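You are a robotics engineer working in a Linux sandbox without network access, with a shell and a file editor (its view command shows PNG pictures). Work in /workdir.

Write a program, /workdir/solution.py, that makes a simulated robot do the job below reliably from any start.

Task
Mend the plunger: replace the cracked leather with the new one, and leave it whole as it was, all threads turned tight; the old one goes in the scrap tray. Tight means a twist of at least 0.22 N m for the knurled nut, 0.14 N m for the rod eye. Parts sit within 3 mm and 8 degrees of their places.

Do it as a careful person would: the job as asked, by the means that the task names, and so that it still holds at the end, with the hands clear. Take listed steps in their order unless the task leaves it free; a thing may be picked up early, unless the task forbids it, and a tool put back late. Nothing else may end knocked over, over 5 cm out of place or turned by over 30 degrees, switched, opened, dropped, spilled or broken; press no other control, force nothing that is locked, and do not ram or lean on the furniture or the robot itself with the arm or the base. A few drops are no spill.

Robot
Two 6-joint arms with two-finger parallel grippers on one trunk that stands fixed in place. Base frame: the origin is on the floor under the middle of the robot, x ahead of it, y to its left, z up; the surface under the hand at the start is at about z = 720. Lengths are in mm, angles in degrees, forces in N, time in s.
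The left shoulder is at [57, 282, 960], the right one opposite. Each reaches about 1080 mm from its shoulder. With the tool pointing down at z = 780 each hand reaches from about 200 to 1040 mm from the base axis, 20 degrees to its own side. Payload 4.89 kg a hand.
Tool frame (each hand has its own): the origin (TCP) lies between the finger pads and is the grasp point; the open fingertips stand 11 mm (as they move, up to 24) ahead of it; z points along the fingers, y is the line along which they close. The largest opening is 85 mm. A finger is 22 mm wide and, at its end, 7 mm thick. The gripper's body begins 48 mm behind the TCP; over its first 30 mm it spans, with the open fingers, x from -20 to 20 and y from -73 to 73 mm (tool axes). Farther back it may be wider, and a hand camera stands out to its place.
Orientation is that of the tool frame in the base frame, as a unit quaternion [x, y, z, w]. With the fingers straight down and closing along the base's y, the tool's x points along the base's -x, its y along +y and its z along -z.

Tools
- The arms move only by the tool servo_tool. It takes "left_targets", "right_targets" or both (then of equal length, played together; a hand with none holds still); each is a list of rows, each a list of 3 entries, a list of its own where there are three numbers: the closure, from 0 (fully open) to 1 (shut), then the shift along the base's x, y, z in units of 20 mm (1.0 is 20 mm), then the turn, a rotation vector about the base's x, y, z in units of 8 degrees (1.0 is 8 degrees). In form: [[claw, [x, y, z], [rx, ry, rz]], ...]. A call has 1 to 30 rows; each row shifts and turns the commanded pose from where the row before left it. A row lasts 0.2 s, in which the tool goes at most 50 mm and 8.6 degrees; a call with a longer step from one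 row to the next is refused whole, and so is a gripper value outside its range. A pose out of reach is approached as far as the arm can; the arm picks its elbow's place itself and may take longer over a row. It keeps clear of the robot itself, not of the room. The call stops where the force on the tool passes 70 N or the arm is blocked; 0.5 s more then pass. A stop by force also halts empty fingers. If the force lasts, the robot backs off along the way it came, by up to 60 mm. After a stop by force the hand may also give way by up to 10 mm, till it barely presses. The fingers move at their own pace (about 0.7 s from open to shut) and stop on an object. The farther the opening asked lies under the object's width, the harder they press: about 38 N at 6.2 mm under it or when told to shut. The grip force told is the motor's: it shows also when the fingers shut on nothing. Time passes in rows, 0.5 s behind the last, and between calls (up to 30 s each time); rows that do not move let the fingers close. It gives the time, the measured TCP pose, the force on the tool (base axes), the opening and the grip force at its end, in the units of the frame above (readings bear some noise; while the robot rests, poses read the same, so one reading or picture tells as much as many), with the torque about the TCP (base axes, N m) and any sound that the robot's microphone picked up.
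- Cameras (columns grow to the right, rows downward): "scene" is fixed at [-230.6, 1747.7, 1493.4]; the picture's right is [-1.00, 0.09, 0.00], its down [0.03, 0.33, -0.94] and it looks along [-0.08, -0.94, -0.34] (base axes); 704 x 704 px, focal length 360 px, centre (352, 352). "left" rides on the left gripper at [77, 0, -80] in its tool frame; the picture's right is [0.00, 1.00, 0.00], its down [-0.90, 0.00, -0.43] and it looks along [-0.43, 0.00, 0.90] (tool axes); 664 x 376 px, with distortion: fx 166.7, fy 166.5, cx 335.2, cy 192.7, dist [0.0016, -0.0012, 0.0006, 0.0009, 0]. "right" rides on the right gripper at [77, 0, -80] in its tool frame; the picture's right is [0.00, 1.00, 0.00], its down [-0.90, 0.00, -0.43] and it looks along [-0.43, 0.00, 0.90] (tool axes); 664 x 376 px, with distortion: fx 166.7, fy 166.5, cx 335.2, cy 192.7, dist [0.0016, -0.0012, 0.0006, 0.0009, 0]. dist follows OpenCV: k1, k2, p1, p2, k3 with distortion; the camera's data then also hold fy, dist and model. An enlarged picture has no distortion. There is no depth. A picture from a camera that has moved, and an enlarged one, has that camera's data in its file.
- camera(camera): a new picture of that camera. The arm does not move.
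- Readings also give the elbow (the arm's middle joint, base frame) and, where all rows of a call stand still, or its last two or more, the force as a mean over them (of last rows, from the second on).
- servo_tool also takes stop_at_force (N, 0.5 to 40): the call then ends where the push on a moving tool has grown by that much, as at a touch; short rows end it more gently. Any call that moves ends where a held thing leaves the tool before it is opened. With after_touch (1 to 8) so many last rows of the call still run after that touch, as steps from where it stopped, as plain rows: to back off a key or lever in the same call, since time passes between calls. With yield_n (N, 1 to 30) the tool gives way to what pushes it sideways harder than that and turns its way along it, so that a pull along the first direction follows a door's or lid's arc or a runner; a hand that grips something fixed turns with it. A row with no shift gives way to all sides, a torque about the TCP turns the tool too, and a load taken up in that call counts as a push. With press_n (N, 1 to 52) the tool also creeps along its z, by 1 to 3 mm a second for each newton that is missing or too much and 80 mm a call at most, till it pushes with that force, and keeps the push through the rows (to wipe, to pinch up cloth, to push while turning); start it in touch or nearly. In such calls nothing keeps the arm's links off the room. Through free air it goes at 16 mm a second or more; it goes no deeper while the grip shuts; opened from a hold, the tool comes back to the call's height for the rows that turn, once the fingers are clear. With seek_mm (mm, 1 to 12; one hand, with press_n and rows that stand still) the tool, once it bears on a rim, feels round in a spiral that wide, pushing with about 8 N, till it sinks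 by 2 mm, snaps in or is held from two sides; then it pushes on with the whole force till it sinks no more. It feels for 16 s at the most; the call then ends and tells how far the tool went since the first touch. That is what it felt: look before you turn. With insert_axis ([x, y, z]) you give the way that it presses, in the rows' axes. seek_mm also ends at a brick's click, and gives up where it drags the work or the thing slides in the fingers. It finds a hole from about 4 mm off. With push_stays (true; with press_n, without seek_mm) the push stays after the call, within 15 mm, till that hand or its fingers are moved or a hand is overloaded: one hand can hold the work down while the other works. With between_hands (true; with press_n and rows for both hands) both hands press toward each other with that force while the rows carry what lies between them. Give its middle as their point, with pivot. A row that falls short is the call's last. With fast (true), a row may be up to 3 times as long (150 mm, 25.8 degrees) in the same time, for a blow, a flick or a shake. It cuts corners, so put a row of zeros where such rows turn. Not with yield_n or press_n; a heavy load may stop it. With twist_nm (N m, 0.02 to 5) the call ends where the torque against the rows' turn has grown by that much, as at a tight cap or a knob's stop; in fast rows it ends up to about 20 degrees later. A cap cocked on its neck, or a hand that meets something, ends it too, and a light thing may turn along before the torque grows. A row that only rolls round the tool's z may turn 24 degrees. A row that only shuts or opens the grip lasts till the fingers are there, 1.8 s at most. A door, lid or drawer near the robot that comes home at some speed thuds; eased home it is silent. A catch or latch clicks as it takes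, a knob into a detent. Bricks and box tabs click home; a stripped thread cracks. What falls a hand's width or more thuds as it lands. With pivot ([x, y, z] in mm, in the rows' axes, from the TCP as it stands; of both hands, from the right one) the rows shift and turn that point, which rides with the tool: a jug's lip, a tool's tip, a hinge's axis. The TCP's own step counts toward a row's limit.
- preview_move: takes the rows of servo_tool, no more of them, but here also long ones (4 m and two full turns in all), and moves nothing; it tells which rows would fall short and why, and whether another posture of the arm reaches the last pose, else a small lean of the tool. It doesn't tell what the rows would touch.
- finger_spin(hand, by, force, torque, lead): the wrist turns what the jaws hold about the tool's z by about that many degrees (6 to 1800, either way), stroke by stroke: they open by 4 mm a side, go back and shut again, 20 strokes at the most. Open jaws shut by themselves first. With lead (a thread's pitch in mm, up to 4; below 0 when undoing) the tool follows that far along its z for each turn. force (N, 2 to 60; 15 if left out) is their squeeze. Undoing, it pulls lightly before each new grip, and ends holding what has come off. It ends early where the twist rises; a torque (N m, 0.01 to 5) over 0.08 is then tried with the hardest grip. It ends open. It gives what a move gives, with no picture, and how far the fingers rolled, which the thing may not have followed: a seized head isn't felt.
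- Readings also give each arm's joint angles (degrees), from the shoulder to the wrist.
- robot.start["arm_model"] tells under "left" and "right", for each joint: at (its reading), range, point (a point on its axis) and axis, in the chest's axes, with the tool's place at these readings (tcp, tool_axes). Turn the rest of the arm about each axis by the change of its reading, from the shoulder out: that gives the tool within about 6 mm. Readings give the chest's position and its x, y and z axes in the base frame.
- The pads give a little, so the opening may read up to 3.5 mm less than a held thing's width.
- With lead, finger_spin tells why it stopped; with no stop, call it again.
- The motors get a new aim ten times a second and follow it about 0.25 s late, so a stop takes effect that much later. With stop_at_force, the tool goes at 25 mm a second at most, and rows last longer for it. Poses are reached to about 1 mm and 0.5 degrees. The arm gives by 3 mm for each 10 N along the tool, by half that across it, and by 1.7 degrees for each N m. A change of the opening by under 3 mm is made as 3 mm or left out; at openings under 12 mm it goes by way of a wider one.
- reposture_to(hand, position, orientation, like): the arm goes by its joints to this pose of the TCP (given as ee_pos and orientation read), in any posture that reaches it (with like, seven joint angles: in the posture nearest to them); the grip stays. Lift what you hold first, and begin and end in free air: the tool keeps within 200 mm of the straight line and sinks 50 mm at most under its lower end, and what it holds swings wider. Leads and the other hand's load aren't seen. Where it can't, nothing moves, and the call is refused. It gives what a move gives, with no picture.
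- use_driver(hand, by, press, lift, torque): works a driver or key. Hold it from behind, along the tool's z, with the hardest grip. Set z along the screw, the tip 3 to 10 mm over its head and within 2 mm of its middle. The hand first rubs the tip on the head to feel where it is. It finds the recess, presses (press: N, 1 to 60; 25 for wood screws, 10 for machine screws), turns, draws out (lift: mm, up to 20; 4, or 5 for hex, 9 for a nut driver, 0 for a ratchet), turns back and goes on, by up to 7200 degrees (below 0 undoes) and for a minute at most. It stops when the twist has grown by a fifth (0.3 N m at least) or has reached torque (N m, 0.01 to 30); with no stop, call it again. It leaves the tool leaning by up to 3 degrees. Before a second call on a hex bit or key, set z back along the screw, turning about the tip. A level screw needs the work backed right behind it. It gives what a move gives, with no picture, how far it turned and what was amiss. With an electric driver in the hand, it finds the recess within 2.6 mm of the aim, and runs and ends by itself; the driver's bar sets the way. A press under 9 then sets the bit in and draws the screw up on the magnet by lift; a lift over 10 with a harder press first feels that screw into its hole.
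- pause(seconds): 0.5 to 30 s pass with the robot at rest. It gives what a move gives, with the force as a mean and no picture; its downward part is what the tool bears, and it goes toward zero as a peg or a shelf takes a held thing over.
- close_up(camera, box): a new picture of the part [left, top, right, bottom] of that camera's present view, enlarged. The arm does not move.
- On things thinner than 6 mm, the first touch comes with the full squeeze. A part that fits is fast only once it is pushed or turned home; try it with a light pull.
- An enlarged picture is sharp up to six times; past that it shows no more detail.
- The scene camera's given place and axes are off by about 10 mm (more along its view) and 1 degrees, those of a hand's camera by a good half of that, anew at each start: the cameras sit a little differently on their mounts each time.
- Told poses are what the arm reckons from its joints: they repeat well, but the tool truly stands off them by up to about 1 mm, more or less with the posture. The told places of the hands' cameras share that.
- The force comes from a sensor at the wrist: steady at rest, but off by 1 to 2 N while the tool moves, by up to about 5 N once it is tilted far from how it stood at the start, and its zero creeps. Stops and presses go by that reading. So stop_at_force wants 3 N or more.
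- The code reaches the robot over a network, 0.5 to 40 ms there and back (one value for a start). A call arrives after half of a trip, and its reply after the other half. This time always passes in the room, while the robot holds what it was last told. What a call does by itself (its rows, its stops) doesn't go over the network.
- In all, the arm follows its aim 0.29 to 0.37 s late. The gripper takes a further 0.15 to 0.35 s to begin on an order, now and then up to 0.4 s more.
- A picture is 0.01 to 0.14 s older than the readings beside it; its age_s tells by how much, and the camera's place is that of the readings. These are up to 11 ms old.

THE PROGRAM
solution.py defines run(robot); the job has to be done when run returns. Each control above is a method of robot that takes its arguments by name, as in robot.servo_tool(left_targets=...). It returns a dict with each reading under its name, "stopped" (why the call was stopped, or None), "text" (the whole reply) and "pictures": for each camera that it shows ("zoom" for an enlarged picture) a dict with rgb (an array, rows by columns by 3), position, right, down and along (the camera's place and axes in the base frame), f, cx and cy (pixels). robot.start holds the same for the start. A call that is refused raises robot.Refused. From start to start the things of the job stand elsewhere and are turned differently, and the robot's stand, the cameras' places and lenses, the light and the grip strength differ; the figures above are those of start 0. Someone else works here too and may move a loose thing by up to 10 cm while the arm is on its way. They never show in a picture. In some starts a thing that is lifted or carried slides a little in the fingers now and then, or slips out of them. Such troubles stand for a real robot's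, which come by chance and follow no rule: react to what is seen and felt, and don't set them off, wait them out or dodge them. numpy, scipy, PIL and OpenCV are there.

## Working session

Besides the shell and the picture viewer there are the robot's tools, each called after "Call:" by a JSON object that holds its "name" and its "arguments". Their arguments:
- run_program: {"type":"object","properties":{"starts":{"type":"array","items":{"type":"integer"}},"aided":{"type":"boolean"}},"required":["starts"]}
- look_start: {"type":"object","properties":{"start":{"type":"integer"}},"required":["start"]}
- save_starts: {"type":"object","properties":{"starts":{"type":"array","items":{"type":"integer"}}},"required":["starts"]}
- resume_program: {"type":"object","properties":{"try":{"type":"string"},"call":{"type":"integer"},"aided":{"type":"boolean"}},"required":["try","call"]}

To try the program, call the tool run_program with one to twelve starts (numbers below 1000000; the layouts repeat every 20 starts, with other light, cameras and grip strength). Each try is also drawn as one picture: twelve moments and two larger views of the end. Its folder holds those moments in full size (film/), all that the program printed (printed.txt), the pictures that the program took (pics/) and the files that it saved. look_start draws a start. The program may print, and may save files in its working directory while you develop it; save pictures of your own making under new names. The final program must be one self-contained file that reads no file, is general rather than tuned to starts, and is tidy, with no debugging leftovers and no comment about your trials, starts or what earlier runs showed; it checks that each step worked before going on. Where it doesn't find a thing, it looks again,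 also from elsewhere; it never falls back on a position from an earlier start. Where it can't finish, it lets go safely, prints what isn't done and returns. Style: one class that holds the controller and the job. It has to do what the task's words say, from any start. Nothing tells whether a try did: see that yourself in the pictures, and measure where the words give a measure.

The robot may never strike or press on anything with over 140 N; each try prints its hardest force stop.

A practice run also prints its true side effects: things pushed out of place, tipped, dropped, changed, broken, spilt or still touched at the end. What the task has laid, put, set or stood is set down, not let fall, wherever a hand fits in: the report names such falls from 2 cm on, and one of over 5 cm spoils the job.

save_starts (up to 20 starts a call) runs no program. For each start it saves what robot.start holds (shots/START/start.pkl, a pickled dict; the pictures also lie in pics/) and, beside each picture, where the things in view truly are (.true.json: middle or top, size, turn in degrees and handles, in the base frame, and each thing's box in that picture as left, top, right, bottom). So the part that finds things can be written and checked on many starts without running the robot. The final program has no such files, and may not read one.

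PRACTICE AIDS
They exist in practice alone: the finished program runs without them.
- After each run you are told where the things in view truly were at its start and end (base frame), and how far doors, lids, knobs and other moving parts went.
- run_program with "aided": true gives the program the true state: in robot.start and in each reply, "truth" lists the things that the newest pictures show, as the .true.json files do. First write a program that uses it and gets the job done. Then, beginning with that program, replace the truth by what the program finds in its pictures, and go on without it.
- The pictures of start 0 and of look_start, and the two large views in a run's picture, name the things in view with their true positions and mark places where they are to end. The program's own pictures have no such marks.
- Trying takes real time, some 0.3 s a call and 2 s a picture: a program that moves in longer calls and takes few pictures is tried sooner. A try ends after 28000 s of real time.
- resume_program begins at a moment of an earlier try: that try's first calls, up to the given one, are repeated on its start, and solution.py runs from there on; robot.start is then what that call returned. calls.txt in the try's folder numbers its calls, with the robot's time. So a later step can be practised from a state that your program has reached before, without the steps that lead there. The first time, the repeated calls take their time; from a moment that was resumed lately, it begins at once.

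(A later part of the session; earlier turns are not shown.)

Call:
{"name": "run_program", "arguments": {"starts": [10002,10103,10207,10314,10418,10500,10601,10704,10805,10906,11008,11109], "aided": false}}

```text
start 10002: the program ran to its end; ended at 780 s after 430 calls; force stops 0; side effects: none; picture: runs/034_start10002/film.png
truly, at the start (base frame, mm): new leather middle [691.0, -343.0, 740.0], turned -72.0 degrees; follower ring middle [650.0, -120.0, 794.0], turned -90.0 degrees; valve disc middle [650.0, -120.0, 829.0], turned -90.0 degrees; valve weight middle [650.0, -120.0, 844.0], turned -90.0 degrees; knurled nut middle [650.0, -120.0, 816.0], turned -90.0 degrees; rod eye middle [650.0, -120.0, 887.0], turned -90.0 degrees; cracked leather middle [650.0, -120.0, 785.0], turned -90.0 degrees; scrap tin top [676.0, 200.0, 724.0], turned -107.0 degrees; leather board middle [691.0, -343.0, 725.0], turned -72.0 degrees; scrap tray middle [676.0, 200.0, 732.0], turned -107.0 degrees; pump leaflet middle [895.0, -419.0, 853.0], turned -93.0 degrees; blackcurrant jam jar middle [811.0, -798.0, 969.0], turned -174.0 degrees
truly, at the end (base frame, mm): new leather middle [651.0, -119.0, 785.0], turned -75.0 degrees; follower ring middle [650.0, -119.0, 794.0], turned -93.0 degrees; valve disc middle [650.0, -119.0, 829.0], turned -90.0 degrees; valve weight middle [650.0, -119.0, 844.0], turned -90.0 degrees; knurled nut middle [650.0, -120.0, 816.0], turned 66.0 degrees; rod eye middle [650.0, -120.0, 887.0], turned -91.0 degrees; cracked leather middle [675.0, 201.0, 734.0], turned -87.0 degrees; scrap tin top [676.0, 200.0, 724.0], turned -107.0 degrees
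The knurled nut has taken a twist of 0.54 N m.
The rod eye has taken a twist of 0.71 N m.
The plunger is mended, and the old leather lies in the scrap tray.

start 10103: the program ran to its end; ended at 815 s after 461 calls; force stops 0; side effects: none; picture: runs/034_start10103/film.png
truly, at the start (base frame, mm): new leather middle [712.0, 278.0, 740.0], turned 85.0 degrees; follower ring middle [750.0, 70.0, 794.0], turned 90.0 degrees; valve disc middle [750.0, 70.0, 829.0], turned 90.0 degrees; valve weight middle [750.0, 70.0, 844.0], turned 90.0 degrees; knurled nut middle [750.0, 70.0, 816.0], turned 90.0 degrees; rod eye middle [750.0, 70.0, 887.0], turned 90.0 degrees; cracked leather middle [750.0, 70.0, 785.0], turned 90.0 degrees; scrap tin top [658.0, -307.0, 724.0], turned 70.0 degrees; scrap tray middle [658.0, -307.0, 732.0], turned 70.0 degrees; pump leaflet middle [503.0, 374.0, 853.0], turned 89.0 degrees
truly, at the end (base frame, mm): new leather middle [750.0, 70.0, 785.0], turned 82.0 degrees; follower ring middle [750.0, 70.0, 794.0], turned 45.0 degrees; valve disc middle [751.0, 69.0, 829.0], turned 90.0 degrees; valve weight middle [750.0, 69.0, 844.0], turned 90.0 degrees; knurled nut middle [750.0, 70.0, 816.0], turned -150.0 degrees; rod eye middle [750.0, 70.0, 887.0], turned 88.0 degrees; cracked leather middle [659.0, -307.0, 734.0], turned 45.0 degrees; scrap tin top [658.0, -307.0, 724.0], turned 70.0 degrees; pump leaflet middle [503.0, 374.0, 853.0], turned 89.0 degrees
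The knurled nut has taken a twist of 0.46 N m.
The rod eye has taken a twist of 0.37 N m.
The plunger is mended, and the old leather lies in the scrap tray.

start 10207: the program ran to its end; ended at 791 s after 452 calls; force stops 0; side effects: none; picture: runs/034_start10207/film.png
truly, at the start (base frame, mm): new leather middle [745.0, -365.0, 740.0], turned -66.0 degrees; follower ring middle [700.0, -170.0, 794.0], turned -90.0 degrees; valve disc middle [700.0, -170.0, 829.0], turned -90.0 degrees; valve weight middle [700.0, -170.0, 844.0], turned -90.0 degrees; knurled nut middle [700.0, -170.0, 816.0], turned -90.0 degrees; rod eye middle [700.0, -170.0, 887.0], turned -90.0 degrees; cracked leather middle [700.0, -170.0, 785.0], turned -90.0 degrees; scrap tin top [752.0, 163.0, 724.0], turned -118.0 degrees; leather board middle [745.0, -365.0, 725.0], turned -66.0 degrees; plunger stand middle [700.0, -170.0, 797.0], turned -90.0 degrees
truly, at the end (base frame, mm): new leather middle [701.0, -170.0, 785.0], turned -72.0 degrees; follower ring middle [701.0, -170.0, 794.0], turned -97.0 degrees; valve disc middle [701.0, -171.0, 829.0], turned -89.0 degrees; valve weight middle [701.0, -170.0, 844.0], turned -81.0 degrees; knurled nut middle [700.0, -170.0, 816.0], turned 53.0 degrees; rod eye middle [700.0, -170.0, 887.0], turned -91.0 degrees; cracked leather middle [752.0, 162.0, 734.0], turned -90.0 degrees; scrap tin top [752.0, 163.0, 724.0], turned -118.0 degrees
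truly, parts that move: cream market box left lid wing turns from 90 (shut) to 0 (open) degrees: 0 at the start, 0 to 0 on the way, 0 at the end; cream market box lid turns from 90 (shut) to 0 (open) degrees: 0 at the start, 0 to 0 on the way, 0 at the end; cream market box lid flap turns from 90 (shut) to 0 (open) degrees: 0 at the start, 0 to 0 on the way, 0 at the end
The knurled nut has taken a twist of 0.54 N m.
Trying again: the valve weight is not where it was seen.
The rod eye has taken a twist of 0.44 N m.
The plunger is mended, and the old leather lies in the scrap tray.

start 10314: the program ran to its end; ended at 843 s after 472 calls; force stops 0; side effects: none; picture: runs/034_start10314/film.png
truly, at the start (base frame, mm): new leather middle [665.0, 286.0, 740.0], turned 81.0 degrees; follower ring middle [750.0, 70.0, 794.0], turned 90.0 degrees; valve disc middle [750.0, 70.0, 829.0], turned 90.0 degrees; valve weight middle [750.0, 70.0, 844.0], turned 90.0 degrees; knurled nut middle [750.0, 70.0, 816.0], turned 90.0 degrees; rod eye middle [750.0, 70.0, 887.0], turned 90.0 degrees; cracked leather middle [750.0, 70.0, 785.0], turned 90.0 degrees; scrap tin top [670.0, -252.0, 724.0], turned 68.0 degrees; pump leaflet middle [490.0, 390.0, 853.0], turned 90.0 degrees; leather board middle [665.0, 286.0, 725.0], turned 81.0 degrees; blackcurrant jam jar middle [589.0, 748.0, 969.0], turned 6.0 degrees
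truly, at the end (base frame, mm): new leather middle [750.0, 70.0, 785.0], turned 77.0 degrees; follower ring middle [751.0, 69.0, 794.0], turned 92.0 degrees; valve disc middle [751.0, 70.0, 829.0], turned 94.0 degrees; valve weight middle [750.0, 69.0, 844.0], turned 90.0 degrees; knurled nut middle [750.0, 70.0, 816.0], turned -135.0 degrees; rod eye middle [750.0, 70.0, 887.0], turned 89.0 degrees; cracked leather middle [670.0, -252.0, 734.0], turned 60.0 degrees; scrap tin top [670.0, -252.0, 724.0], turned 68.0 degrees; pump leaflet middle [490.0, 390.0, 853.0], turned 90.0 degrees
The knurled nut has taken a twist of 0.57 N m.
Trying again: the fingers missed the valve disc.
The rod eye has taken a twist of 0.49 N m.
The plunger is mended, and the old leather lies in the scrap tray.

start 10418: the program ran to its end; ended at 858 s after 484 calls; force stops 0; side effects: none; picture: runs/034_start10418/film.png
truly, at the start (base frame, mm): new leather middle [722.0, -160.0, 740.0], turned -100.0 degrees; follower ring middle [700.0, 30.0, 794.0], turned -90.0 degrees; valve disc middle [700.0, 30.0, 829.0], turned -90.0 degrees; valve weight middle [700.0, 30.0, 844.0], turned -90.0 degrees; rod eye middle [700.0, 30.0, 887.0], turned -90.0 degrees; cracked leather middle [700.0, 30.0, 785.0], turned -90.0 degrees; scrap tin top [749.0, 363.0, 724.0], turned -100.0 degrees
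truly, at the end (base frame, mm): new leather middle [700.0, 30.0, 785.0], turned -103.0 degrees; follower ring middle [700.0, 30.0, 794.0], turned -107.0 degrees; valve disc middle [700.0, 30.0, 829.0], turned -85.0 degrees; valve weight middle [700.0, 31.0, 844.0], turned -97.0 degrees; knurled nut middle [700.0, 30.0, 816.0], turned 59.0 degrees; rod eye middle [700.0, 30.0, 887.0], turned -92.0 degrees; cracked leather middle [749.0, 362.0, 734.0], turned -74.0 degrees; scrap tin top [749.0, 363.0, 724.0], turned -100.0 degrees
truly, parts that move: cream market box left lid wing turns from 90 (shut) to 0 (open) degrees: 0 at the start, 0 to 0 on the way, 0 at the end; cream market box lid turns from 90 (shut) to 0 (open) degrees: 0 at the start, 0 to 0 on the way, 0 at the end; cream market box lid flap turns from 90 (shut) to 0 (open) degrees: 0 at the start, 0 to 0 on the way, 0 at the end
The knurled nut has taken a twist of 0.50 N m.
Trying again: the valve weight slipped out of the fingers.
The rod eye has taken a twist of 0.64 N m.
The plunger is mended, and the old leather lies in the scrap tray.

start 10500: the program ran to its end; ended at 810 s after 458 calls; force stops 0; side effects: none; picture: runs/034_start10500/film.png
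truly, at the start (base frame, mm): new leather middle [678.0, -242.0, 740.0], turned -108.0 degrees; follower ring middle [650.0, -20.0, 794.0], turned -90.0 degrees; valve disc middle [650.0, -20.0, 829.0], turned -90.0 degrees; valve weight middle [650.0, -20.0, 844.0], turned -90.0 degrees; rod eye middle [650.0, -20.0, 887.0], turned -90.0 degrees; cracked leather middle [650.0, -20.0, 785.0], turned -90.0 degrees; scrap tin top [738.0, 315.0, 724.0], turned -81.0 degrees
truly, at the end (base frame, mm): new leather middle [650.0, -20.0, 785.0], turned -109.0 degrees; follower ring middle [651.0, -20.0, 794.0], turned -99.0 degrees; valve disc middle [651.0, -20.0, 829.0], turned -90.0 degrees; valve weight middle [650.0, -19.0, 844.0], turned -90.0 degrees; knurled nut middle [650.0, -20.0, 816.0], turned 56.0 degrees; rod eye middle [650.0, -20.0, 887.0], turned -92.0 degrees; cracked leather middle [738.0, 315.0, 734.0], turned -59.0 degrees; scrap tin top [738.0, 315.0, 724.0], turned -81.0 degrees
truly, parts that move: cream market box lid flap turns from 90 (shut) to 0 (open) degrees: 0 at the start, 0 to 0 on the way, 0 at the end
The knurled nut has taken a twist of 0.47 N m.
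The rod eye has taken a twist of 0.74 N m.
The plunger is mended, and the old leather lies in the scrap tray.

start 10601: the program ran to its end; ended at 820 s after 450 calls; force stops 0; side effects: none; picture: runs/034_start10601/film.png
truly, at the start (base frame, mm): new leather middle [756.0, -300.0, 740.0], turned -105.0 degrees; follower ring middle [700.0, -70.0, 794.0], turned -90.0 degrees; valve disc middle [700.0, -70.0, 829.0], turned -90.0 degrees; valve weight middle [700.0, -70.0, 844.0], turned -90.0 degrees; rod eye middle [700.0, -70.0, 887.0], turned -90.0 degrees; cracked leather middle [700.0, -70.0, 785.0], turned -90.0 degrees; scrap tin top [795.0, 274.0, 724.0], turned -111.0 degrees
truly, at the end (base frame, mm): new leather middle [699.0, -70.0, 785.0], turned -106.0 degrees; follower ring middle [700.0, -70.0, 794.0], turned -92.0 degrees; valve disc middle [700.0, -70.0, 829.0], turned -91.0 degrees; valve weight middle [700.0, -70.0, 844.0], turned -95.0 degrees; rod eye middle [700.0, -70.0, 887.0], turned -92.0 degrees; cracked leather middle [795.0, 273.0, 734.0], turned -64.0 degrees; scrap tin top [795.0, 274.0, 724.0], turned -111.0 degrees
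The knurled nut has taken a twist of 0.47 N m.
The rod eye has taken a twist of 0.35 N m.
The plunger is mended, and the old leather lies in the scrap tray.

start 10704: the program ran to its end; ended at 781 s after 434 calls; force stops 0; side effects: none; picture: runs/034_start10704/film.png
truly, at the start (base frame, mm): new leather middle [733.0, -229.0, 740.0], turned -96.0 degrees; follower ring middle [700.0, -20.0, 794.0], turned -90.0 degrees; valve disc middle [700.0, -20.0, 829.0], turned -90.0 degrees; valve weight middle [700.0, -20.0, 844.0], turned -90.0 degrees; rod eye middle [700.0, -20.0, 887.0], turned -90.0 degrees; cracked leather middle [700.0, -20.0, 785.0], turned -90.0 degrees; scrap tin top [791.0, 328.0, 724.0], turned -86.0 degrees; leather board middle [733.0, -229.0, 725.0], turned -96.0 degrees
truly, at the end (base frame, mm): new leather middle [699.0, -20.0, 785.0], turned -98.0 degrees; follower ring middle [700.0, -21.0, 794.0], turned -91.0 degrees; valve disc middle [701.0, -20.0, 829.0], turned -90.0 degrees; valve weight middle [700.0, -21.0, 844.0], turned -91.0 degrees; knurled nut middle [700.0, -20.0, 816.0], turned 71.0 degrees; rod eye middle [700.0, -20.0, 887.0], turned -90.0 degrees; cracked leather middle [791.0, 328.0, 734.0], turned -32.0 degrees; scrap tin top [791.0, 328.0, 724.0], turned -86.0 degrees
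truly, parts that move: cream market box left lid wing turns from 90 (shut) to 0 (open) degrees: 0 at the start, 0 to 0 on the way, 0 at the end; cream market box lid turns from 90 (shut) to 0 (open) degrees: 0 at the start, 0 to 0 on the way, 0 at the end; cream market box lid flap turns from 90 (shut) to 0 (open) degrees: 0 at the start, 0 to 0 on the way, 0 at the end
The knurled nut has taken a twist of 0.55 N m.
The rod eye has taken a twist of 0.45 N m.
The plunger is mended, and the old leather lies in the scrap tray.

start 10805: the program ran to its end; ended at 795 s after 454 calls; force stops 0; side effects: none; picture: runs/034_start10805/film.png
truly, at the start (base frame, mm): new leather middle [755.0, -313.0, 740.0], turned -74.0 degrees; follower ring middle [700.0, -120.0, 794.0], turned -90.0 degrees; valve disc middle [700.0, -120.0, 829.0], turned -90.0 degrees; valve weight middle [700.0, -120.0, 844.0], turned -90.0 degrees; rod eye middle [700.0, -120.0, 887.0], turned -90.0 degrees; cracked leather middle [700.0, -120.0, 785.0], turned -90.0 degrees; scrap tin top [771.0, 197.0, 724.0], turned -81.0 degrees; leather board middle [755.0, -313.0, 725.0], turned -74.0 degrees
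truly, at the end (base frame, mm): new leather middle [699.0, -120.0, 785.0], turned -76.0 degrees; follower ring middle [700.0, -120.0, 794.0], turned -104.0 degrees; valve disc middle [699.0, -120.0, 829.0], turned -89.0 degrees; valve weight middle [700.0, -120.0, 844.0], turned -89.0 degrees; rod eye middle [700.0, -120.0, 887.0], turned 89.0 degrees; cracked leather middle [769.0, 197.0, 734.0], turned -95.0 degrees; scrap tin top [771.0, 197.0, 724.0], turned -81.0 degrees
The knurled nut has taken a twist of 0.60 N m.
Trying again: the rod eye is not where it was seen.
The rod eye has taken a twist of 0.45 N m.
The plunger is mended, and the old leather lies in the scrap tray.

start 10906: the program ran to its end; ended at 783 s after 451 calls; force stops 0; side effects: none; picture: runs/034_start10906/film.png
truly, at the start (base frame, mm): new leather middle [707.0, -197.0, 740.0], turned -103.0 degrees; follower ring middle [650.0, 30.0, 794.0], turned -90.0 degrees; valve disc middle [650.0, 30.0, 829.0], turned -90.0 degrees; valve weight middle [650.0, 30.0, 844.0], turned -90.0 degrees; knurled nut middle [650.0, 30.0, 816.0], turned -90.0 degrees; rod eye middle [650.0, 30.0, 887.0], turned -90.0 degrees; cracked leather middle [650.0, 30.0, 785.0], turned -90.0 degrees; scrap tin top [677.0, 347.0, 724.0], turned -87.0 degrees; leather board middle [707.0, -197.0, 725.0], turned -103.0 degrees; plunger stand middle [650.0, 30.0, 797.0], turned -90.0 degrees
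truly, at the end (base frame, mm): new leather middle [650.0, 29.0, 785.0], turned -105.0 degrees; follower ring middle [650.0, 30.0, 794.0], turned -95.0 degrees; valve disc middle [650.0, 29.0, 829.0], turned -89.0 degrees; valve weight middle [651.0, 30.0, 844.0], turned -89.0 degrees; knurled nut middle [650.0, 30.0, 816.0], turned 42.0 degrees; rod eye middle [650.0, 30.0, 887.0], turned -93.0 degrees; cracked leather middle [676.0, 346.0, 734.0], turned -75.0 degrees; scrap tin top [677.0, 347.0, 724.0], turned -87.0 degrees
The knurled nut has taken a twist of 0.47 N m.
The rod eye has taken a twist of 0.40 N m.
The plunger is mended, and the old leather lies in the scrap tray.

start 11008: the program ran to its end; ended at 884 s after 498 calls; force stops 0; side effects: none; picture: runs/034_start11008/film.png
truly, at the start (base frame, mm): new leather middle [727.0, -262.0, 740.0], turned -65.0 degrees; follower ring middle [700.0, -70.0, 794.0], turned -90.0 degrees; valve disc middle [700.0, -70.0, 829.0], turned -90.0 degrees; valve weight middle [700.0, -70.0, 844.0], turned -90.0 degrees; rod eye middle [700.0, -70.0, 887.0], turned -90.0 degrees; cracked leather middle [700.0, -70.0, 785.0], turned -90.0 degrees; scrap tin top [730.0, 280.0, 724.0], turned -101.0 degrees
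truly, at the end (base frame, mm): new leather middle [700.0, -70.0, 785.0], turned -46.0 degrees; follower ring middle [701.0, -70.0, 794.0], turned -86.0 degrees; valve disc middle [700.0, -70.0, 829.0], turned -89.0 degrees; valve weight middle [701.0, -69.0, 844.0], turned -85.0 degrees; rod eye middle [700.0, -70.0, 887.0], turned -92.0 degrees; cracked leather middle [728.0, 280.0, 734.0], turned -94.0 degrees; scrap tin top [730.0, 280.0, 724.0], turned -101.0 degrees
Trying again: the new leather slipped out of the fingers.
The knurled nut has taken a twist of 0.48 N m.
The rod eye has taken a twist of 0.64 N m.
The plunger is mended, and the old leather lies in the scrap tray.

start 11109: the program ran to its end; ended at 794 s after 449 calls; force stops 0; side effects: none; picture: runs/034_start11109/film.png
truly, at the start (base frame, mm): new leather middle [685.0, -351.0, 740.0], turned -111.0 degrees; follower ring middle [650.0, -120.0, 794.0], turned -90.0 degrees; valve disc middle [650.0, -120.0, 829.0], turned -90.0 degrees; valve weight middle [650.0, -120.0, 844.0], turned -90.0 degrees; knurled nut middle [650.0, -120.0, 816.0], turned -90.0 degrees; rod eye middle [650.0, -120.0, 887.0], turned -90.0 degrees; cracked leather middle [650.0, -120.0, 785.0], turned -90.0 degrees; scrap tin top [745.0, 237.0, 724.0], turned -97.0 degrees; leather board middle [685.0, -351.0, 725.0], turned -111.0 degrees; pump leaflet middle [894.0, -419.0, 853.0], turned -87.0 degrees; plunger stand middle [650.0, -120.0, 797.0], turned -90.0 degrees; scrap tray middle [745.0, 237.0, 732.0], turned -97.0 degrees
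truly, at the end (base frame, mm): new leather middle [650.0, -120.0, 785.0], turned -106.0 degrees; follower ring middle [649.0, -120.0, 794.0], turned -98.0 degrees; valve disc middle [650.0, -121.0, 829.0], turned -85.0 degrees; valve weight middle [651.0, -121.0, 844.0], turned -90.0 degrees; knurled nut middle [650.0, -120.0, 816.0], turned 115.0 degrees; rod eye middle [650.0, -120.0, 887.0], turned -91.0 degrees; cracked leather middle [744.0, 238.0, 734.0], turned -90.0 degrees; scrap tin top [745.0, 237.0, 724.0], turned -97.0 degrees
truly, parts that move: cream market box left lid wing turns from 90 (shut) to 0 (open) degrees: 0 at the start, 0 to 0 on the way, 0 at the end; cream market box lid turns from 90 (shut) to 0 (open) degrees: 0 at the start, 0 to 0 on the way, 0 at the end; cream market box lid flap turns from 90 (shut) to 0 (open) degrees: 0 at the start, 0 to 0 on the way, 0 at the end
Trying again: the fingers missed the knurled nut.
The knurled nut has taken a twist of 0.53 N m.
The rod eye has taken a twist of 0.42 N m.
The plunger is mended, and the old leather lies in the scrap tray.
```

```bash
cd /workdir; for s in 10601 10805 11008; do ls runs/034_start$s/pics | grep -v json | tail -6 | tr '\n' ' '; echo; done; head -c 1500 runs/034_start10314/calls.txt; cat dev/mont.py
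```

```text
431_zoom.png 440_zoom.png 497_zoom.png 498_zoom.png 499_zoom.png 500_zoom.png 
438_zoom.png 445_zoom.png 502_zoom.png 503_zoom.png 504_zoom.png 505_zoom.png 
485_zoom.png 492_zoom.png 548_zoom.png 549_zoom.png 550_zoom.png 551_zoom.png 
1 1.8 s servo_tool
2 1.9 s camera
3 2.0 s close_up
4 3.1 s close_up
5 4.3 s close_up
6 5.6 s close_up
7 9.1 s servo_tool
8 9.1 s camera
9 9.2 s close_up
10 12.7 s servo_tool
11 12.7 s camera
12 12.8 s close_up
13 19.1 s servo_tool
14 19.2 s camera
15 19.2 s close_up
16 23.0 s servo_tool
17 23.0 s camera
18 23.1 s close_up
19 27.0 s servo_tool
20 27.1 s camera
21 27.2 s close_up
22 27.9 s camera
23 28.1 s close_up
24 32.0 s close_up
25 32.9 s close_up
26 34.6 s close_up
27 40.5 s servo_tool
28 40.6 s camera
29 40.6 s close_up
30 47.8 s servo_tool
31 47.8 s camera
32 47.9 s close_up
33 49.5 s close_up
34 50.4 s close_up
35 51.5 s close_up
36 56.0 s servo_tool
37 56.1 s camera
38 56.1 s close_up
39 61.6 s servo_tool
40 61.6 s close_up
41 61.7 s close_up
42 62.1 s camera
43 65.9 s servo_tool
44 65.9 s close_up
45 66.9 s servo_tool
46 70.0 s servo_tool
47 71.6 s servo_tool
48 74.9 s servo_tool
49 76.4 s servo_tool
50 80.2 s servo_tool
51 81.1 s servo_tool
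52 82.5 s servo_tool
53 86.2 s servo_tool
54 87.5 s servo_tool
55 91.2 s servo_tool
56 92.2 s servo_tool
57 93.7 s servo_tool
58 97.4 s servo_tool
59 98.8 s servo_tool
60 102.5 s servo_tool
61 103.4 s servo_tool
62 104.9 s servo_tool
63 108.7 s servo_tool
64 110.2 s servo_tool
65 113.8 s servo_tool
66 114.7 s servo_tool
67 116.8 s servo_tool
68 120.5 s servo_tool
69 122.0 s servo_tool
70 125.7 s servo_tool
71 126.5 s servo_tool
72 128.5 s servo_tool
73 132.2 s servo_tool
74 133.6 s servo_tool
75 134.5 s servo_tool
76 135.8 s servimport sys
from PIL import Image, ImageDraw
# mont.py out cols [rot] files...
out=sys.argv[1]; cols=int(sys.argv[2]); fs=sys.argv[3:]
rot=0; sc=1.0
while fs and fs[0].startswith('-'):
    if fs[0]=='-r': rot=180
    elif fs[0].startswith('-s'): sc=float(fs[0][2:])
    fs=fs[1:]
ims=[Image.open(f).convert('RGB').rotate(rot) for f in fs]
ims=[i.resize((int(i.width*sc),int(i.height*sc)),Image.LANCZOS) for i in ims]
w=max(i.width for i in ims); h=max(i.height for i in ims)
M=Image.new('RGB',(w*cols,h*((len(ims)+cols-1)//cols)))
d=ImageDraw.Draw(M)
for k,(i,f) in enumerate(zip(ims,fs)):
    M.paste(i,((k%cols)*w,(k//cols)*h)); d.text(((k%cols)*w+3,(k//cols)*h+3),'/'.join(f.split('/')[-2:]),fill=(0,255,255))
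M.save(out)
```

```bash
cd /workdir; python3 dev/mont.py /tmp/a.png 3 -s0.7 runs/034_start10601/pics/{497,498,500}_zoom.png runs/034_start10805/pics/{502,503,505}_zoom.png runs/034_start11008/pics/{548,549,551}_zoom.png
for s in 10314 11109; do echo $s; ls runs/034_start$s/pics | grep -v json | awk -F_ '$1>290' | tr '\n' ' '; echo; done
```

```text
10314
293_zoom.png 300_zoom.png 310_zoom.png 311_zoom.png 313_zoom.png 314_right.png 316_zoom.png 323_zoom.png 385_zoom.png 386_zoom.png 387_zoom.png 388_right.png 390_zoom.png 399_zoom.png 401_zoom.png 402_right.png 403_zoom.png 405_right.png 406_zoom.png 407_right.png 409_zoom.png 416_zoom.png 430_zoom.png 431_zoom.png 432_zoom.png 433_right.png 435_zoom.png 442_zoom.png 450_zoom.png 451_zoom.png 452_zoom.png 453_right.png 455_zoom.png 462_zoom.png 521_zoom.png 522_zoom.png 523_zoom.png 524_zoom.png 
11109
294_zoom.png 295_zoom.png 298_zoom.png 299_right.png 301_zoom.png 309_zoom.png 311_zoom.png 312_right.png 313_zoom.png 315_right.png 316_zoom.png 317_right.png 319_zoom.png 327_zoom.png 390_zoom.png 391_zoom.png 392_zoom.png 393_right.png 395_zoom.png 402_zoom.png 409_zoom.png 410_zoom.png 411_zoom.png 412_right.png 414_zoom.png 422_zoom.png 430_zoom.png 431_zoom.png 432_zoom.png 433_right.png 435_zoom.png 442_zoom.png 497_zoom.png 499_zoom.png 500_zoom.png 501_zoom.png 
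```

View /tmp/a.png

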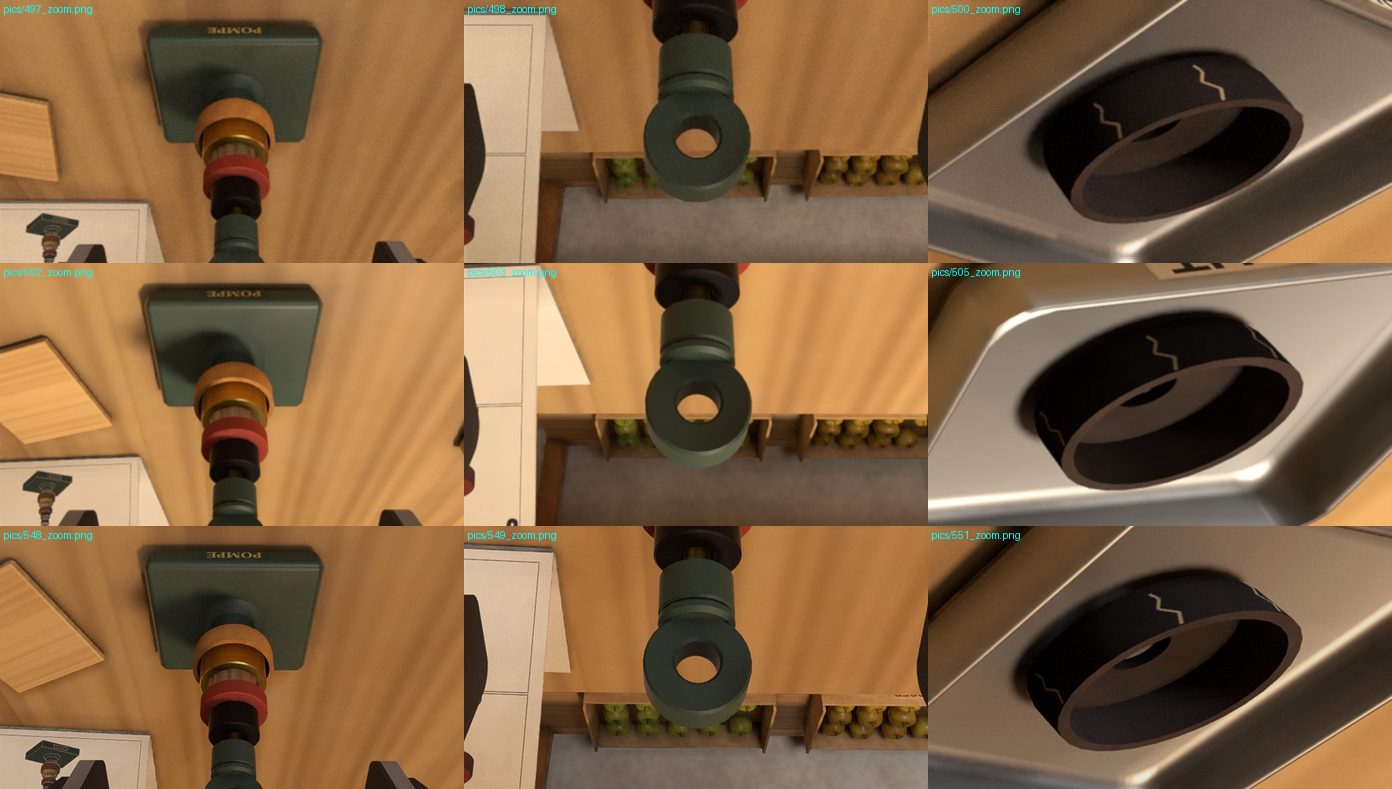

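```bash
cd /workdir; python3 dev/mont.py /tmp/b.png 4 -s0.55 runs/034_start10314/pics/{387_zoom,390_zoom,399_zoom,401_zoom,402_right,403_zoom,406_zoom,409_zoom}.png runs/034_start11109/pics/{298_zoom,301_zoom,309_zoom,311_zoom,312_right,313_zoom,316_zoom,319_zoom}.png
```

```text
(no output)
```

View /tmp/b.png

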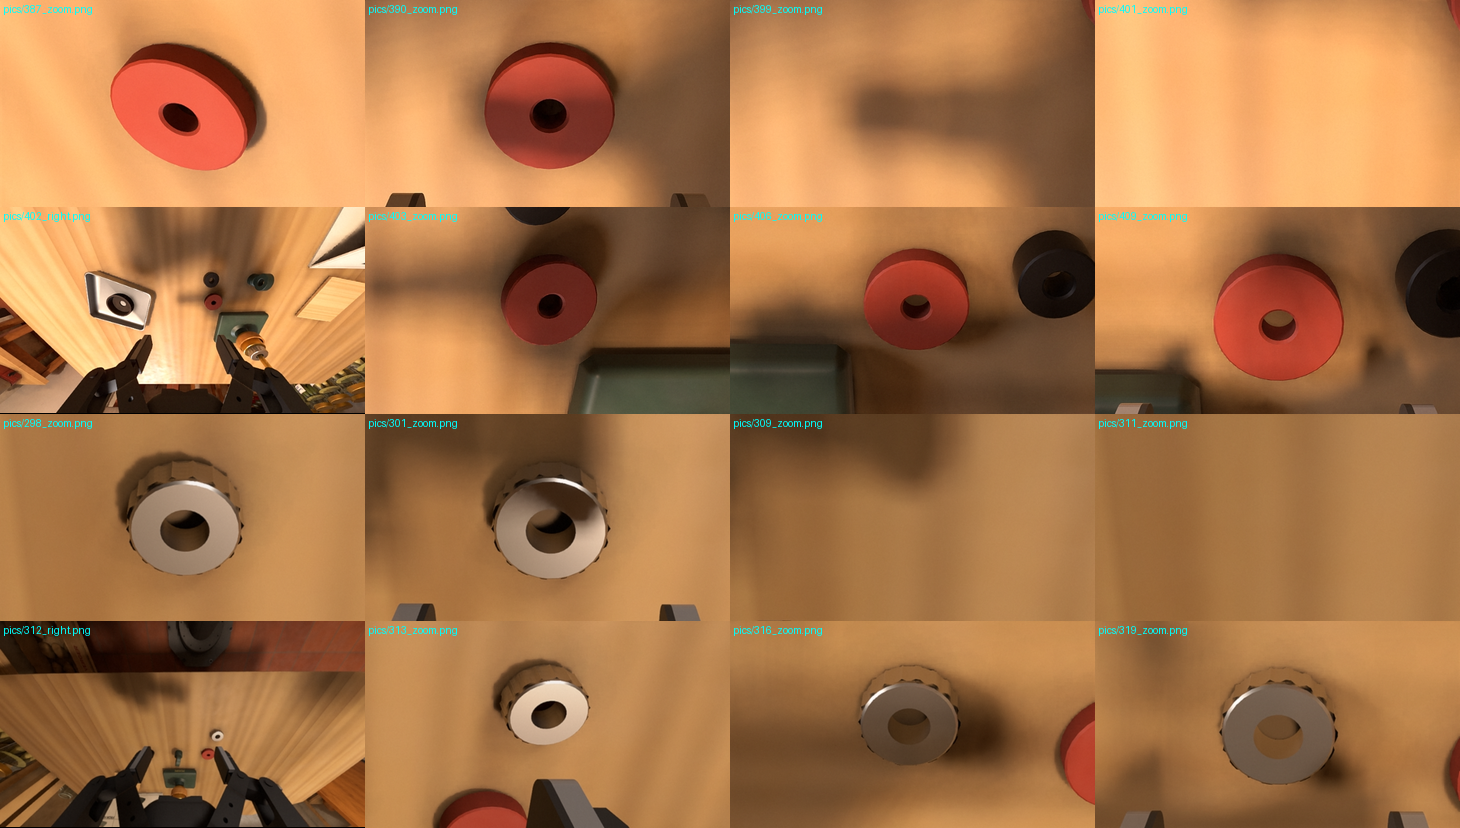

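Call:
{"name": "run_program", "arguments": {"starts": [21210,21311,21412,21513,21615,21716,21817,21919,32003,42114,52207,62318], "aided": false}}

```text
start 21210: the program ran to its end; ended at 812 s after 445 calls; force stops 0; side effects: none; picture: runs/035_start21210/film.png
truly, at the start (base frame, mm): new leather middle [705.0, -249.0, 740.0], turned -74.0 degrees; follower ring middle [650.0, -70.0, 794.0], turned -90.0 degrees; valve disc middle [650.0, -70.0, 829.0], turned -90.0 degrees; valve weight middle [650.0, -70.0, 844.0], turned -90.0 degrees; rod eye middle [650.0, -70.0, 887.0], turned -90.0 degrees; cracked leather middle [650.0, -70.0, 785.0], turned -90.0 degrees; scrap tin top [747.0, 249.0, 724.0], turned -119.0 degrees
truly, at the end (base frame, mm): new leather middle [651.0, -70.0, 785.0], turned -75.0 degrees; follower ring middle [651.0, -69.0, 794.0], turned -88.0 degrees; valve disc middle [651.0, -70.0, 829.0], turned -89.0 degrees; valve weight middle [650.0, -70.0, 844.0], turned -89.0 degrees; rod eye middle [650.0, -70.0, 887.0], turned -92.0 degrees; cracked leather middle [746.0, 248.0, 734.0], turned -89.0 degrees; scrap tin top [747.0, 249.0, 724.0], turned -119.0 degrees
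The knurled nut has taken a twist of 0.53 N m.
Trying again: the fingers met something beside the valve disc.
The rod eye has taken a twist of 0.75 N m.
The plunger is mended, and the old leather lies in the scrap tray.

start 21311: the program ran to its end; ended at 786 s after 439 calls; force stops 0; side effects: none; picture: runs/035_start21311/film.png
truly, at the start (base frame, mm): new leather middle [672.0, -253.0, 740.0], turned -100.0 degrees; follower ring middle [650.0, -70.0, 794.0], turned -90.0 degrees; valve disc middle [650.0, -70.0, 829.0], turned -90.0 degrees; valve weight middle [650.0, -70.0, 844.0], turned -90.0 degrees; knurled nut middle [650.0, -70.0, 816.0], turned -90.0 degrees; rod eye middle [650.0, -70.0, 887.0], turned -90.0 degrees; cracked leather middle [650.0, -70.0, 785.0], turned -90.0 degrees; scrap tin top [681.0, 242.0, 724.0], turned -100.0 degrees; leather board middle [672.0, -253.0, 725.0], turned -100.0 degrees; scrap tray middle [681.0, 242.0, 732.0], turned -100.0 degrees; plunger stand middle [650.0, -70.0, 797.0], turned -90.0 degrees
truly, at the end (base frame, mm): new leather middle [650.0, -70.0, 785.0], turned -102.0 degrees; follower ring middle [650.0, -69.0, 794.0], turned -92.0 degrees; valve disc middle [650.0, -70.0, 829.0], turned -89.0 degrees; valve weight middle [649.0, -70.0, 844.0], turned -89.0 degrees; knurled nut middle [650.0, -70.0, 816.0], turned 61.0 degrees; rod eye middle [650.0, -70.0, 887.0], turned -92.0 degrees; cracked leather middle [682.0, 243.0, 734.0], turned -89.0 degrees; scrap tin top [681.0, 242.0, 724.0], turned -100.0 degrees
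truly, parts that move: cream market box left lid wing turns from 90 (shut) to 0 (open) degrees: 0 at the start, 0 to 0 on the way, 0 at the end; cream market box lid turns from 90 (shut) to 0 (open) degrees: 0 at the start, 0 to 0 on the way, 0 at the end; cream market box lid flap turns from 90 (shut) to 0 (open) degrees: 0 at the start, 0 to 0 on the way, 0 at the end
The knurled nut has taken a twist of 0.49 N m.
The rod eye has taken a twist of 0.51 N m.
The plunger is mended, and the old leather lies in the scrap tray.

start 21412: the program ran to its end; ended at 786 s after 440 calls; force stops 0; side effects: none; picture: runs/035_start21412/film.png
truly, at the start (base frame, mm): new leather middle [692.0, -312.0, 740.0], turned -91.0 degrees; follower ring middle [650.0, -70.0, 794.0], turned -90.0 degrees; valve disc middle [650.0, -70.0, 829.0], turned -90.0 degrees; valve weight middle [650.0, -70.0, 844.0], turned -90.0 degrees; rod eye middle [650.0, -70.0, 887.0], turned -90.0 degrees; cracked leather middle [650.0, -70.0, 785.0], turned -90.0 degrees; scrap tin top [713.0, 279.0, 724.0], turned -118.0 degrees
truly, at the end (base frame, mm): new leather middle [651.0, -70.0, 785.0], turned -92.0 degrees; follower ring middle [650.0, -69.0, 794.0], turned -93.0 degrees; valve disc middle [651.0, -69.0, 829.0], turned -90.0 degrees; valve weight middle [650.0, -69.0, 844.0], turned -90.0 degrees; rod eye middle [650.0, -70.0, 887.0], turned -90.0 degrees; cracked leather middle [712.0, 280.0, 734.0], turned -88.0 degrees; scrap tin top [713.0, 279.0, 724.0], turned -118.0 degrees
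truly, parts that move: cream market box left lid wing turns from 90 (shut) to 0 (open) degrees: 0 at the start, 0 to 0 on the way, 0 at the end; cream market box lid turns from 90 (shut) to 0 (open) degrees: 0 at the start, 0 to 0 on the way, 0 at the end; cream market box lid flap turns from 90 (shut) to 0 (open) degrees: 0 at the start, 0 to 0 on the way, 0 at the end
The knurled nut has taken a twist of 0.53 N m.
The rod eye has taken a twist of 0.73 N m.
The plunger is mended, and the old leather lies in the scrap tray.

start 21513: the program ran to its end; ended at 791 s after 459 calls; force stops 0; side effects: none; picture: runs/035_start21513/film.png
truly, at the start (base frame, mm): new leather middle [688.0, -261.0, 740.0], turned -81.0 degrees; follower ring middle [650.0, -20.0, 794.0], turned -90.0 degrees; valve disc middle [650.0, -20.0, 829.0], turned -90.0 degrees; valve weight middle [650.0, -20.0, 844.0], turned -90.0 degrees; knurled nut middle [650.0, -20.0, 816.0], turned -90.0 degrees; rod eye middle [650.0, -20.0, 887.0], turned -90.0 degrees; cracked leather middle [650.0, -20.0, 785.0], turned -90.0 degrees; scrap tin top [688.0, 315.0, 724.0], turned -105.0 degrees; scrap tray middle [688.0, 315.0, 732.0], turned -105.0 degrees
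truly, at the end (base frame, mm): new leather middle [650.0, -21.0, 785.0], turned -82.0 degrees; follower ring middle [650.0, -21.0, 794.0], turned -105.0 degrees; valve disc middle [650.0, -20.0, 829.0], turned -89.0 degrees; valve weight middle [650.0, -21.0, 844.0], turned -89.0 degrees; knurled nut middle [650.0, -20.0, 816.0], turned 64.0 degrees; rod eye middle [650.0, -20.0, 887.0], turned 88.0 degrees; cracked leather middle [689.0, 314.0, 734.0], turned -90.0 degrees; scrap tin top [688.0, 315.0, 724.0], turned -105.0 degrees
truly, parts that move: cream market box left lid wing turns from 90 (shut) to 0 (open) degrees: 0 at the start, 0 to 0 on the way, 0 at the end; cream market box lid turns from 90 (shut) to 0 (open) degrees: 0 at the start, 0 to 0 on the way, 0 at the end; cream market box lid flap turns from 90 (shut) to 0 (open) degrees: 0 at the start, 0 to 0 on the way, 0 at the end
The knurled nut has taken a twist of 0.52 N m.
Trying again: the rod eye is not where it was seen.
The rod eye has taken a twist of 0.53 N m.
The plunger is mended, and the old leather lies in the scrap tray.

start 21615: the program ran to its end; ended at 764 s after 425 calls; force stops 0; side effects: none; picture: runs/035_start21615/film.png
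truly, at the start (base frame, mm): new leather middle [756.0, -266.0, 740.0], turned -70.0 degrees; follower ring middle [700.0, -20.0, 794.0], turned -90.0 degrees; valve disc middle [700.0, -20.0, 829.0], turned -90.0 degrees; valve weight middle [700.0, -20.0, 844.0], turned -90.0 degrees; knurled nut middle [700.0, -20.0, 816.0], turned -90.0 degrees; rod eye middle [700.0, -20.0, 887.0], turned -90.0 degrees; cracked leather middle [700.0, -20.0, 785.0], turned -90.0 degrees; scrap tin top [758.0, 285.0, 724.0], turned -119.0 degrees
truly, at the end (base frame, mm): new leather middle [700.0, -20.0, 785.0], turned -73.0 degrees; follower ring middle [699.0, -20.0, 794.0], turned -99.0 degrees; valve disc middle [700.0, -20.0, 829.0], turned -91.0 degrees; valve weight middle [700.0, -20.0, 844.0], turned -91.0 degrees; knurled nut middle [700.0, -20.0, 816.0], turned 74.0 degrees; rod eye middle [700.0, -20.0, 887.0], turned -92.0 degrees; cracked leather middle [758.0, 282.0, 734.0], turned -75.0 degrees; scrap tin top [758.0, 285.0, 724.0], turned -119.0 degrees
truly, parts that move: cream market box lid flap turns from 90 (shut) to 0 (open) degrees: 0 at the start, 0 to 0 on the way, 0 at the end
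The knurled nut has taken a twist of 0.55 N m.
The rod eye has taken a twist of 0.72 N m.
The plunger is mended, and the old leather lies in the scrap tray.

start 21716: the program ran to its end; ended at 822 s after 466 calls; force stops 0; side effects: none; picture: runs/035_start21716/film.png
truly, at the start (base frame, mm): new leather middle [679.0, -265.0, 740.0], turned -118.0 degrees; follower ring middle [650.0, -70.0, 794.0], turned -90.0 degrees; valve disc middle [650.0, -70.0, 829.0], turned -90.0 degrees; valve weight middle [650.0, -70.0, 844.0], turned -90.0 degrees; rod eye middle [650.0, -70.0, 887.0], turned -90.0 degrees; cracked leather middle [650.0, -70.0, 785.0], turned -90.0 degrees; scrap tin top [718.0, 269.0, 724.0], turned -113.0 degrees
truly, at the end (base frame, mm): new leather middle [650.0, -70.0, 785.0], turned -120.0 degrees; follower ring middle [651.0, -71.0, 794.0], turned -88.0 degrees; valve disc middle [650.0, -70.0, 829.0], turned -105.0 degrees; valve weight middle [650.0, -71.0, 844.0], turned -82.0 degrees; knurled nut middle [650.0, -70.0, 816.0], turned 67.0 degrees; rod eye middle [650.0, -70.0, 887.0], turned -92.0 degrees; cracked leather middle [717.0, 270.0, 734.0], turned -89.0 degrees; scrap tin top [718.0, 269.0, 724.0], turned -113.0 degrees
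truly, parts that move: cream market box left lid wing turns from 90 (shut) to 0 (open) degrees: 0 at the start, 0 to 0 on the way, 0 at the end; cream market box lid turns from 90 (shut) to 0 (open) degrees: 0 at the start, 0 to 0 on the way, 0 at the end; cream market box lid flap turns from 90 (shut) to 0 (open) degrees: 0 at the start, 0 to 0 on the way, 0 at the end; cream market box right lid wing turns from 90 (shut) to 0 (open) degrees: 0 at the start, 0 to 0 on the way, 0 at the end
The knurled nut has taken a twist of 0.49 N m.
Trying again: the fingers missed the valve disc.
The rod eye has taken a twist of 0.63 N m.
The plunger is mended, and the old leather lies in the scrap tray.

start 21817: the program ran to its end; ended at 799 s after 473 calls; force stops 0; side effects: none; picture: runs/035_start21817/film.png
truly, at the start (base frame, mm): new leather middle [675.0, -266.0, 740.0], turned -66.0 degrees; follower ring middle [650.0, -20.0, 794.0], turned -90.0 degrees; valve disc middle [650.0, -20.0, 829.0], turned -90.0 degrees; valve weight middle [650.0, -20.0, 844.0], turned -90.0 degrees; rod eye middle [650.0, -20.0, 887.0], turned -90.0 degrees; cracked leather middle [650.0, -20.0, 785.0], turned -90.0 degrees; scrap tin top [731.0, 309.0, 724.0], turned -102.0 degrees
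truly, at the end (base frame, mm): new leather middle [651.0, -20.0, 785.0], turned -68.0 degrees; follower ring middle [651.0, -21.0, 794.0], turned -90.0 degrees; valve disc middle [650.0, -20.0, 829.0], turned -86.0 degrees; valve weight middle [650.0, -19.0, 844.0], turned -88.0 degrees; knurled nut middle [650.0, -20.0, 816.0], turned 66.0 degrees; rod eye middle [650.0, -20.0, 887.0], turned -90.0 degrees; cracked leather middle [730.0, 310.0, 734.0], turned -82.0 degrees; scrap tin top [731.0, 309.0, 724.0], turned -102.0 degrees
The knurled nut has taken a twist of 0.69 N m.
Trying again: the valve weight is not where it was seen.
The rod eye has taken a twist of 0.81 N m.
The plunger is mended, and the old leather lies in the scrap tray.

start 21919: the program ran to its end; ended at 804 s after 436 calls; force stops 0; side effects: none; picture: runs/035_start21919/film.png
truly, at the start (base frame, mm): new leather middle [679.0, -354.0, 740.0], turned -87.0 degrees; follower ring middle [650.0, -120.0, 794.0], turned -90.0 degrees; valve disc middle [650.0, -120.0, 829.0], turned -90.0 degrees; valve weight middle [650.0, -120.0, 844.0], turned -90.0 degrees; rod eye middle [650.0, -120.0, 887.0], turned -90.0 degrees; cracked leather middle [650.0, -120.0, 785.0], turned -90.0 degrees; scrap tin top [689.0, 215.0, 724.0], turned -109.0 degrees
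truly, at the end (base frame, mm): new leather middle [650.0, -121.0, 785.0], turned -88.0 degrees; follower ring middle [649.0, -120.0, 794.0], turned -92.0 degrees; valve disc middle [650.0, -121.0, 829.0], turned -86.0 degrees; valve weight middle [650.0, -121.0, 844.0], turned -83.0 degrees; rod eye middle [650.0, -120.0, 887.0], turned -90.0 degrees; cracked leather middle [690.0, 215.0, 734.0], turned -105.0 degrees; scrap tin top [689.0, 215.0, 724.0], turned -109.0 degrees
truly, parts that move: cream market box lid flap turns from 90 (shut) to 0 (open) degrees: 0 at the start, 0 to 0 on the way, 0 at the end
The knurled nut has taken a twist of 0.58 N m.
The rod eye has taken a twist of 0.74 N m.
The plunger is mended, and the old leather lies in the scrap tray.

start 32003: the program ran to its end; ended at 798 s after 458 calls; force stops 0; side effects: none; picture: runs/035_start32003/film.png
truly, at the start (base frame, mm): new leather middle [712.0, 278.0, 740.0], turned 85.0 degrees; follower ring middle [750.0, 70.0, 794.0], turned 90.0 degrees; valve disc middle [750.0, 70.0, 829.0], turned 90.0 degrees; valve weight middle [750.0, 70.0, 844.0], turned 90.0 degrees; knurled nut middle [750.0, 70.0, 816.0], turned 90.0 degrees; rod eye middle [750.0, 70.0, 887.0], turned 90.0 degrees; cracked leather middle [750.0, 70.0, 785.0], turned 90.0 degrees; scrap tin top [658.0, -307.0, 724.0], turned 70.0 degrees; pump leaflet middle [503.0, 374.0, 853.0], turned 89.0 degrees; scrap tray middle [658.0, -307.0, 732.0], turned 70.0 degrees
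truly, at the end (base frame, mm): new leather middle [750.0, 70.0, 785.0], turned 83.0 degrees; follower ring middle [750.0, 69.0, 794.0], turned 90.0 degrees; valve disc middle [750.0, 69.0, 829.0], turned 90.0 degrees; valve weight middle [750.0, 69.0, 844.0], turned 89.0 degrees; knurled nut middle [750.0, 70.0, 816.0], turned -149.0 degrees; rod eye middle [750.0, 70.0, 887.0], turned 87.0 degrees; cracked leather middle [659.0, -305.0, 734.0], turned 45.0 degrees; scrap tin top [658.0, -307.0, 724.0], turned 70.0 degrees; pump leaflet middle [503.0, 374.0, 853.0], turned 89.0 degrees
The knurled nut has taken a twist of 0.46 N m.
The rod eye has taken a twist of 0.66 N m.
The plunger is mended, and the old leather lies in the scrap tray.

start 42114: the program ran to its end; ended at 828 s after 471 calls; force stops 0; side effects: none; picture: runs/035_start42114/film.png
truly, at the start (base frame, mm): new leather middle [665.0, 286.0, 740.0], turned 81.0 degrees; follower ring middle [750.0, 70.0, 794.0], turned 90.0 degrees; valve disc middle [750.0, 70.0, 829.0], turned 90.0 degrees; valve weight middle [750.0, 70.0, 844.0], turned 90.0 degrees; rod eye middle [750.0, 70.0, 887.0], turned 90.0 degrees; cracked leather middle [750.0, 70.0, 785.0], turned 90.0 degrees; scrap tin top [670.0, -252.0, 724.0], turned 68.0 degrees; pump leaflet middle [490.0, 390.0, 853.0], turned 90.0 degrees
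truly, at the end (base frame, mm): new leather middle [749.0, 70.0, 785.0], turned 79.0 degrees; follower ring middle [750.0, 70.0, 794.0], turned 87.0 degrees; valve disc middle [749.0, 70.0, 829.0], turned 89.0 degrees; valve weight middle [749.0, 70.0, 844.0], turned 89.0 degrees; knurled nut middle [750.0, 70.0, 816.0], turned -150.0 degrees; rod eye middle [750.0, 70.0, 887.0], turned 90.0 degrees; cracked leather middle [669.0, -253.0, 734.0], turned 59.0 degrees; scrap tin top [670.0, -252.0, 724.0], turned 68.0 degrees; pump leaflet middle [490.0, 390.0, 853.0], turned 90.0 degrees
truly, parts that move: cream market box lid flap turns from 90 (shut) to 0 (open) degrees: 0 at the start, 0 to 0 on the way, 0 at the end
The knurled nut has taken a twist of 0.61 N m.
The rod eye has taken a twist of 0.77 N m.
The plunger is mended, and the old leather lies in the scrap tray.

start 52207: the program ran to its end; ended at 776 s after 454 calls; force stops 0; side effects: none; picture: runs/035_start52207/film.png
truly, at the start (base frame, mm): new leather middle [745.0, -365.0, 740.0], turned -66.0 degrees; follower ring middle [700.0, -170.0, 794.0], turned -90.0 degrees; valve disc middle [700.0, -170.0, 829.0], turned -90.0 degrees; valve weight middle [700.0, -170.0, 844.0], turned -90.0 degrees; knurled nut middle [700.0, -170.0, 816.0], turned -90.0 degrees; rod eye middle [700.0, -170.0, 887.0], turned -90.0 degrees; cracked leather middle [700.0, -170.0, 785.0], turned -90.0 degrees; scrap tin top [752.0, 163.0, 724.0], turned -118.0 degrees; scrap tray middle [752.0, 163.0, 732.0], turned -118.0 degrees; leather board middle [745.0, -365.0, 725.0], turned -66.0 degrees
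truly, at the end (base frame, mm): new leather middle [700.0, -170.0, 785.0], turned -71.0 degrees; follower ring middle [700.0, -169.0, 794.0], turned -111.0 degrees; valve disc middle [700.0, -170.0, 829.0], turned -89.0 degrees; valve weight middle [700.0, -169.0, 844.0], turned -89.0 degrees; knurled nut middle [700.0, -170.0, 816.0], turned 58.0 degrees; rod eye middle [700.0, -170.0, 887.0], turned -92.0 degrees; cracked leather middle [752.0, 164.0, 734.0], turned -89.0 degrees; scrap tin top [752.0, 163.0, 724.0], turned -118.0 degrees
truly, parts that move: cream market box lid flap turns from 90 (shut) to 0 (open) degrees: 0 at the start, 0 to 0 on the way, 0 at the end
The knurled nut has taken a twist of 0.49 N m.
The rod eye has taken a twist of 0.58 N m.
The plunger is mended, and the old leather lies in the scrap tray.

start 62318: the program ran to its end; ended at 878 s after 498 calls; force stops 0; side effects: none; picture: runs/035_start62318/film.png
truly, at the start (base frame, mm): new leather middle [722.0, -160.0, 740.0], turned -100.0 degrees; follower ring middle [700.0, 30.0, 794.0], turned -90.0 degrees; valve disc middle [700.0, 30.0, 829.0], turned -90.0 degrees; valve weight middle [700.0, 30.0, 844.0], turned -90.0 degrees; rod eye middle [700.0, 30.0, 887.0], turned -90.0 degrees; cracked leather middle [700.0, 30.0, 785.0], turned -90.0 degrees; scrap tin top [749.0, 363.0, 724.0], turned -100.0 degrees
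truly, at the end (base frame, mm): new leather middle [700.0, 30.0, 785.0], turned -104.0 degrees; follower ring middle [699.0, 30.0, 794.0], turned -90.0 degrees; valve disc middle [699.0, 30.0, 829.0], turned -91.0 degrees; valve weight middle [701.0, 30.0, 844.0], turned -89.0 degrees; knurled nut middle [700.0, 30.0, 816.0], turned 65.0 degrees; rod eye middle [700.0, 30.0, 887.0], turned -92.0 degrees; cracked leather middle [748.0, 362.0, 734.0], turned -59.0 degrees; scrap tin top [749.0, 363.0, 724.0], turned -100.0 degrees
truly, parts that move: cream market box lid flap turns from 90 (shut) to 0 (open) degrees: 0 at the start, 0 to 0 on the way, 0 at the end
Trying again: the follower ring slipped out of the fingers.
Trying again: the tray is not where it was seen.
The knurled nut has taken a twist of 0.57 N m.
Trying again: the valve weight slipped out of the fingers.
The rod eye has taken a twist of 0.54 N m.
The plunger is mended, and the old leather lies in the scrap tray.
```

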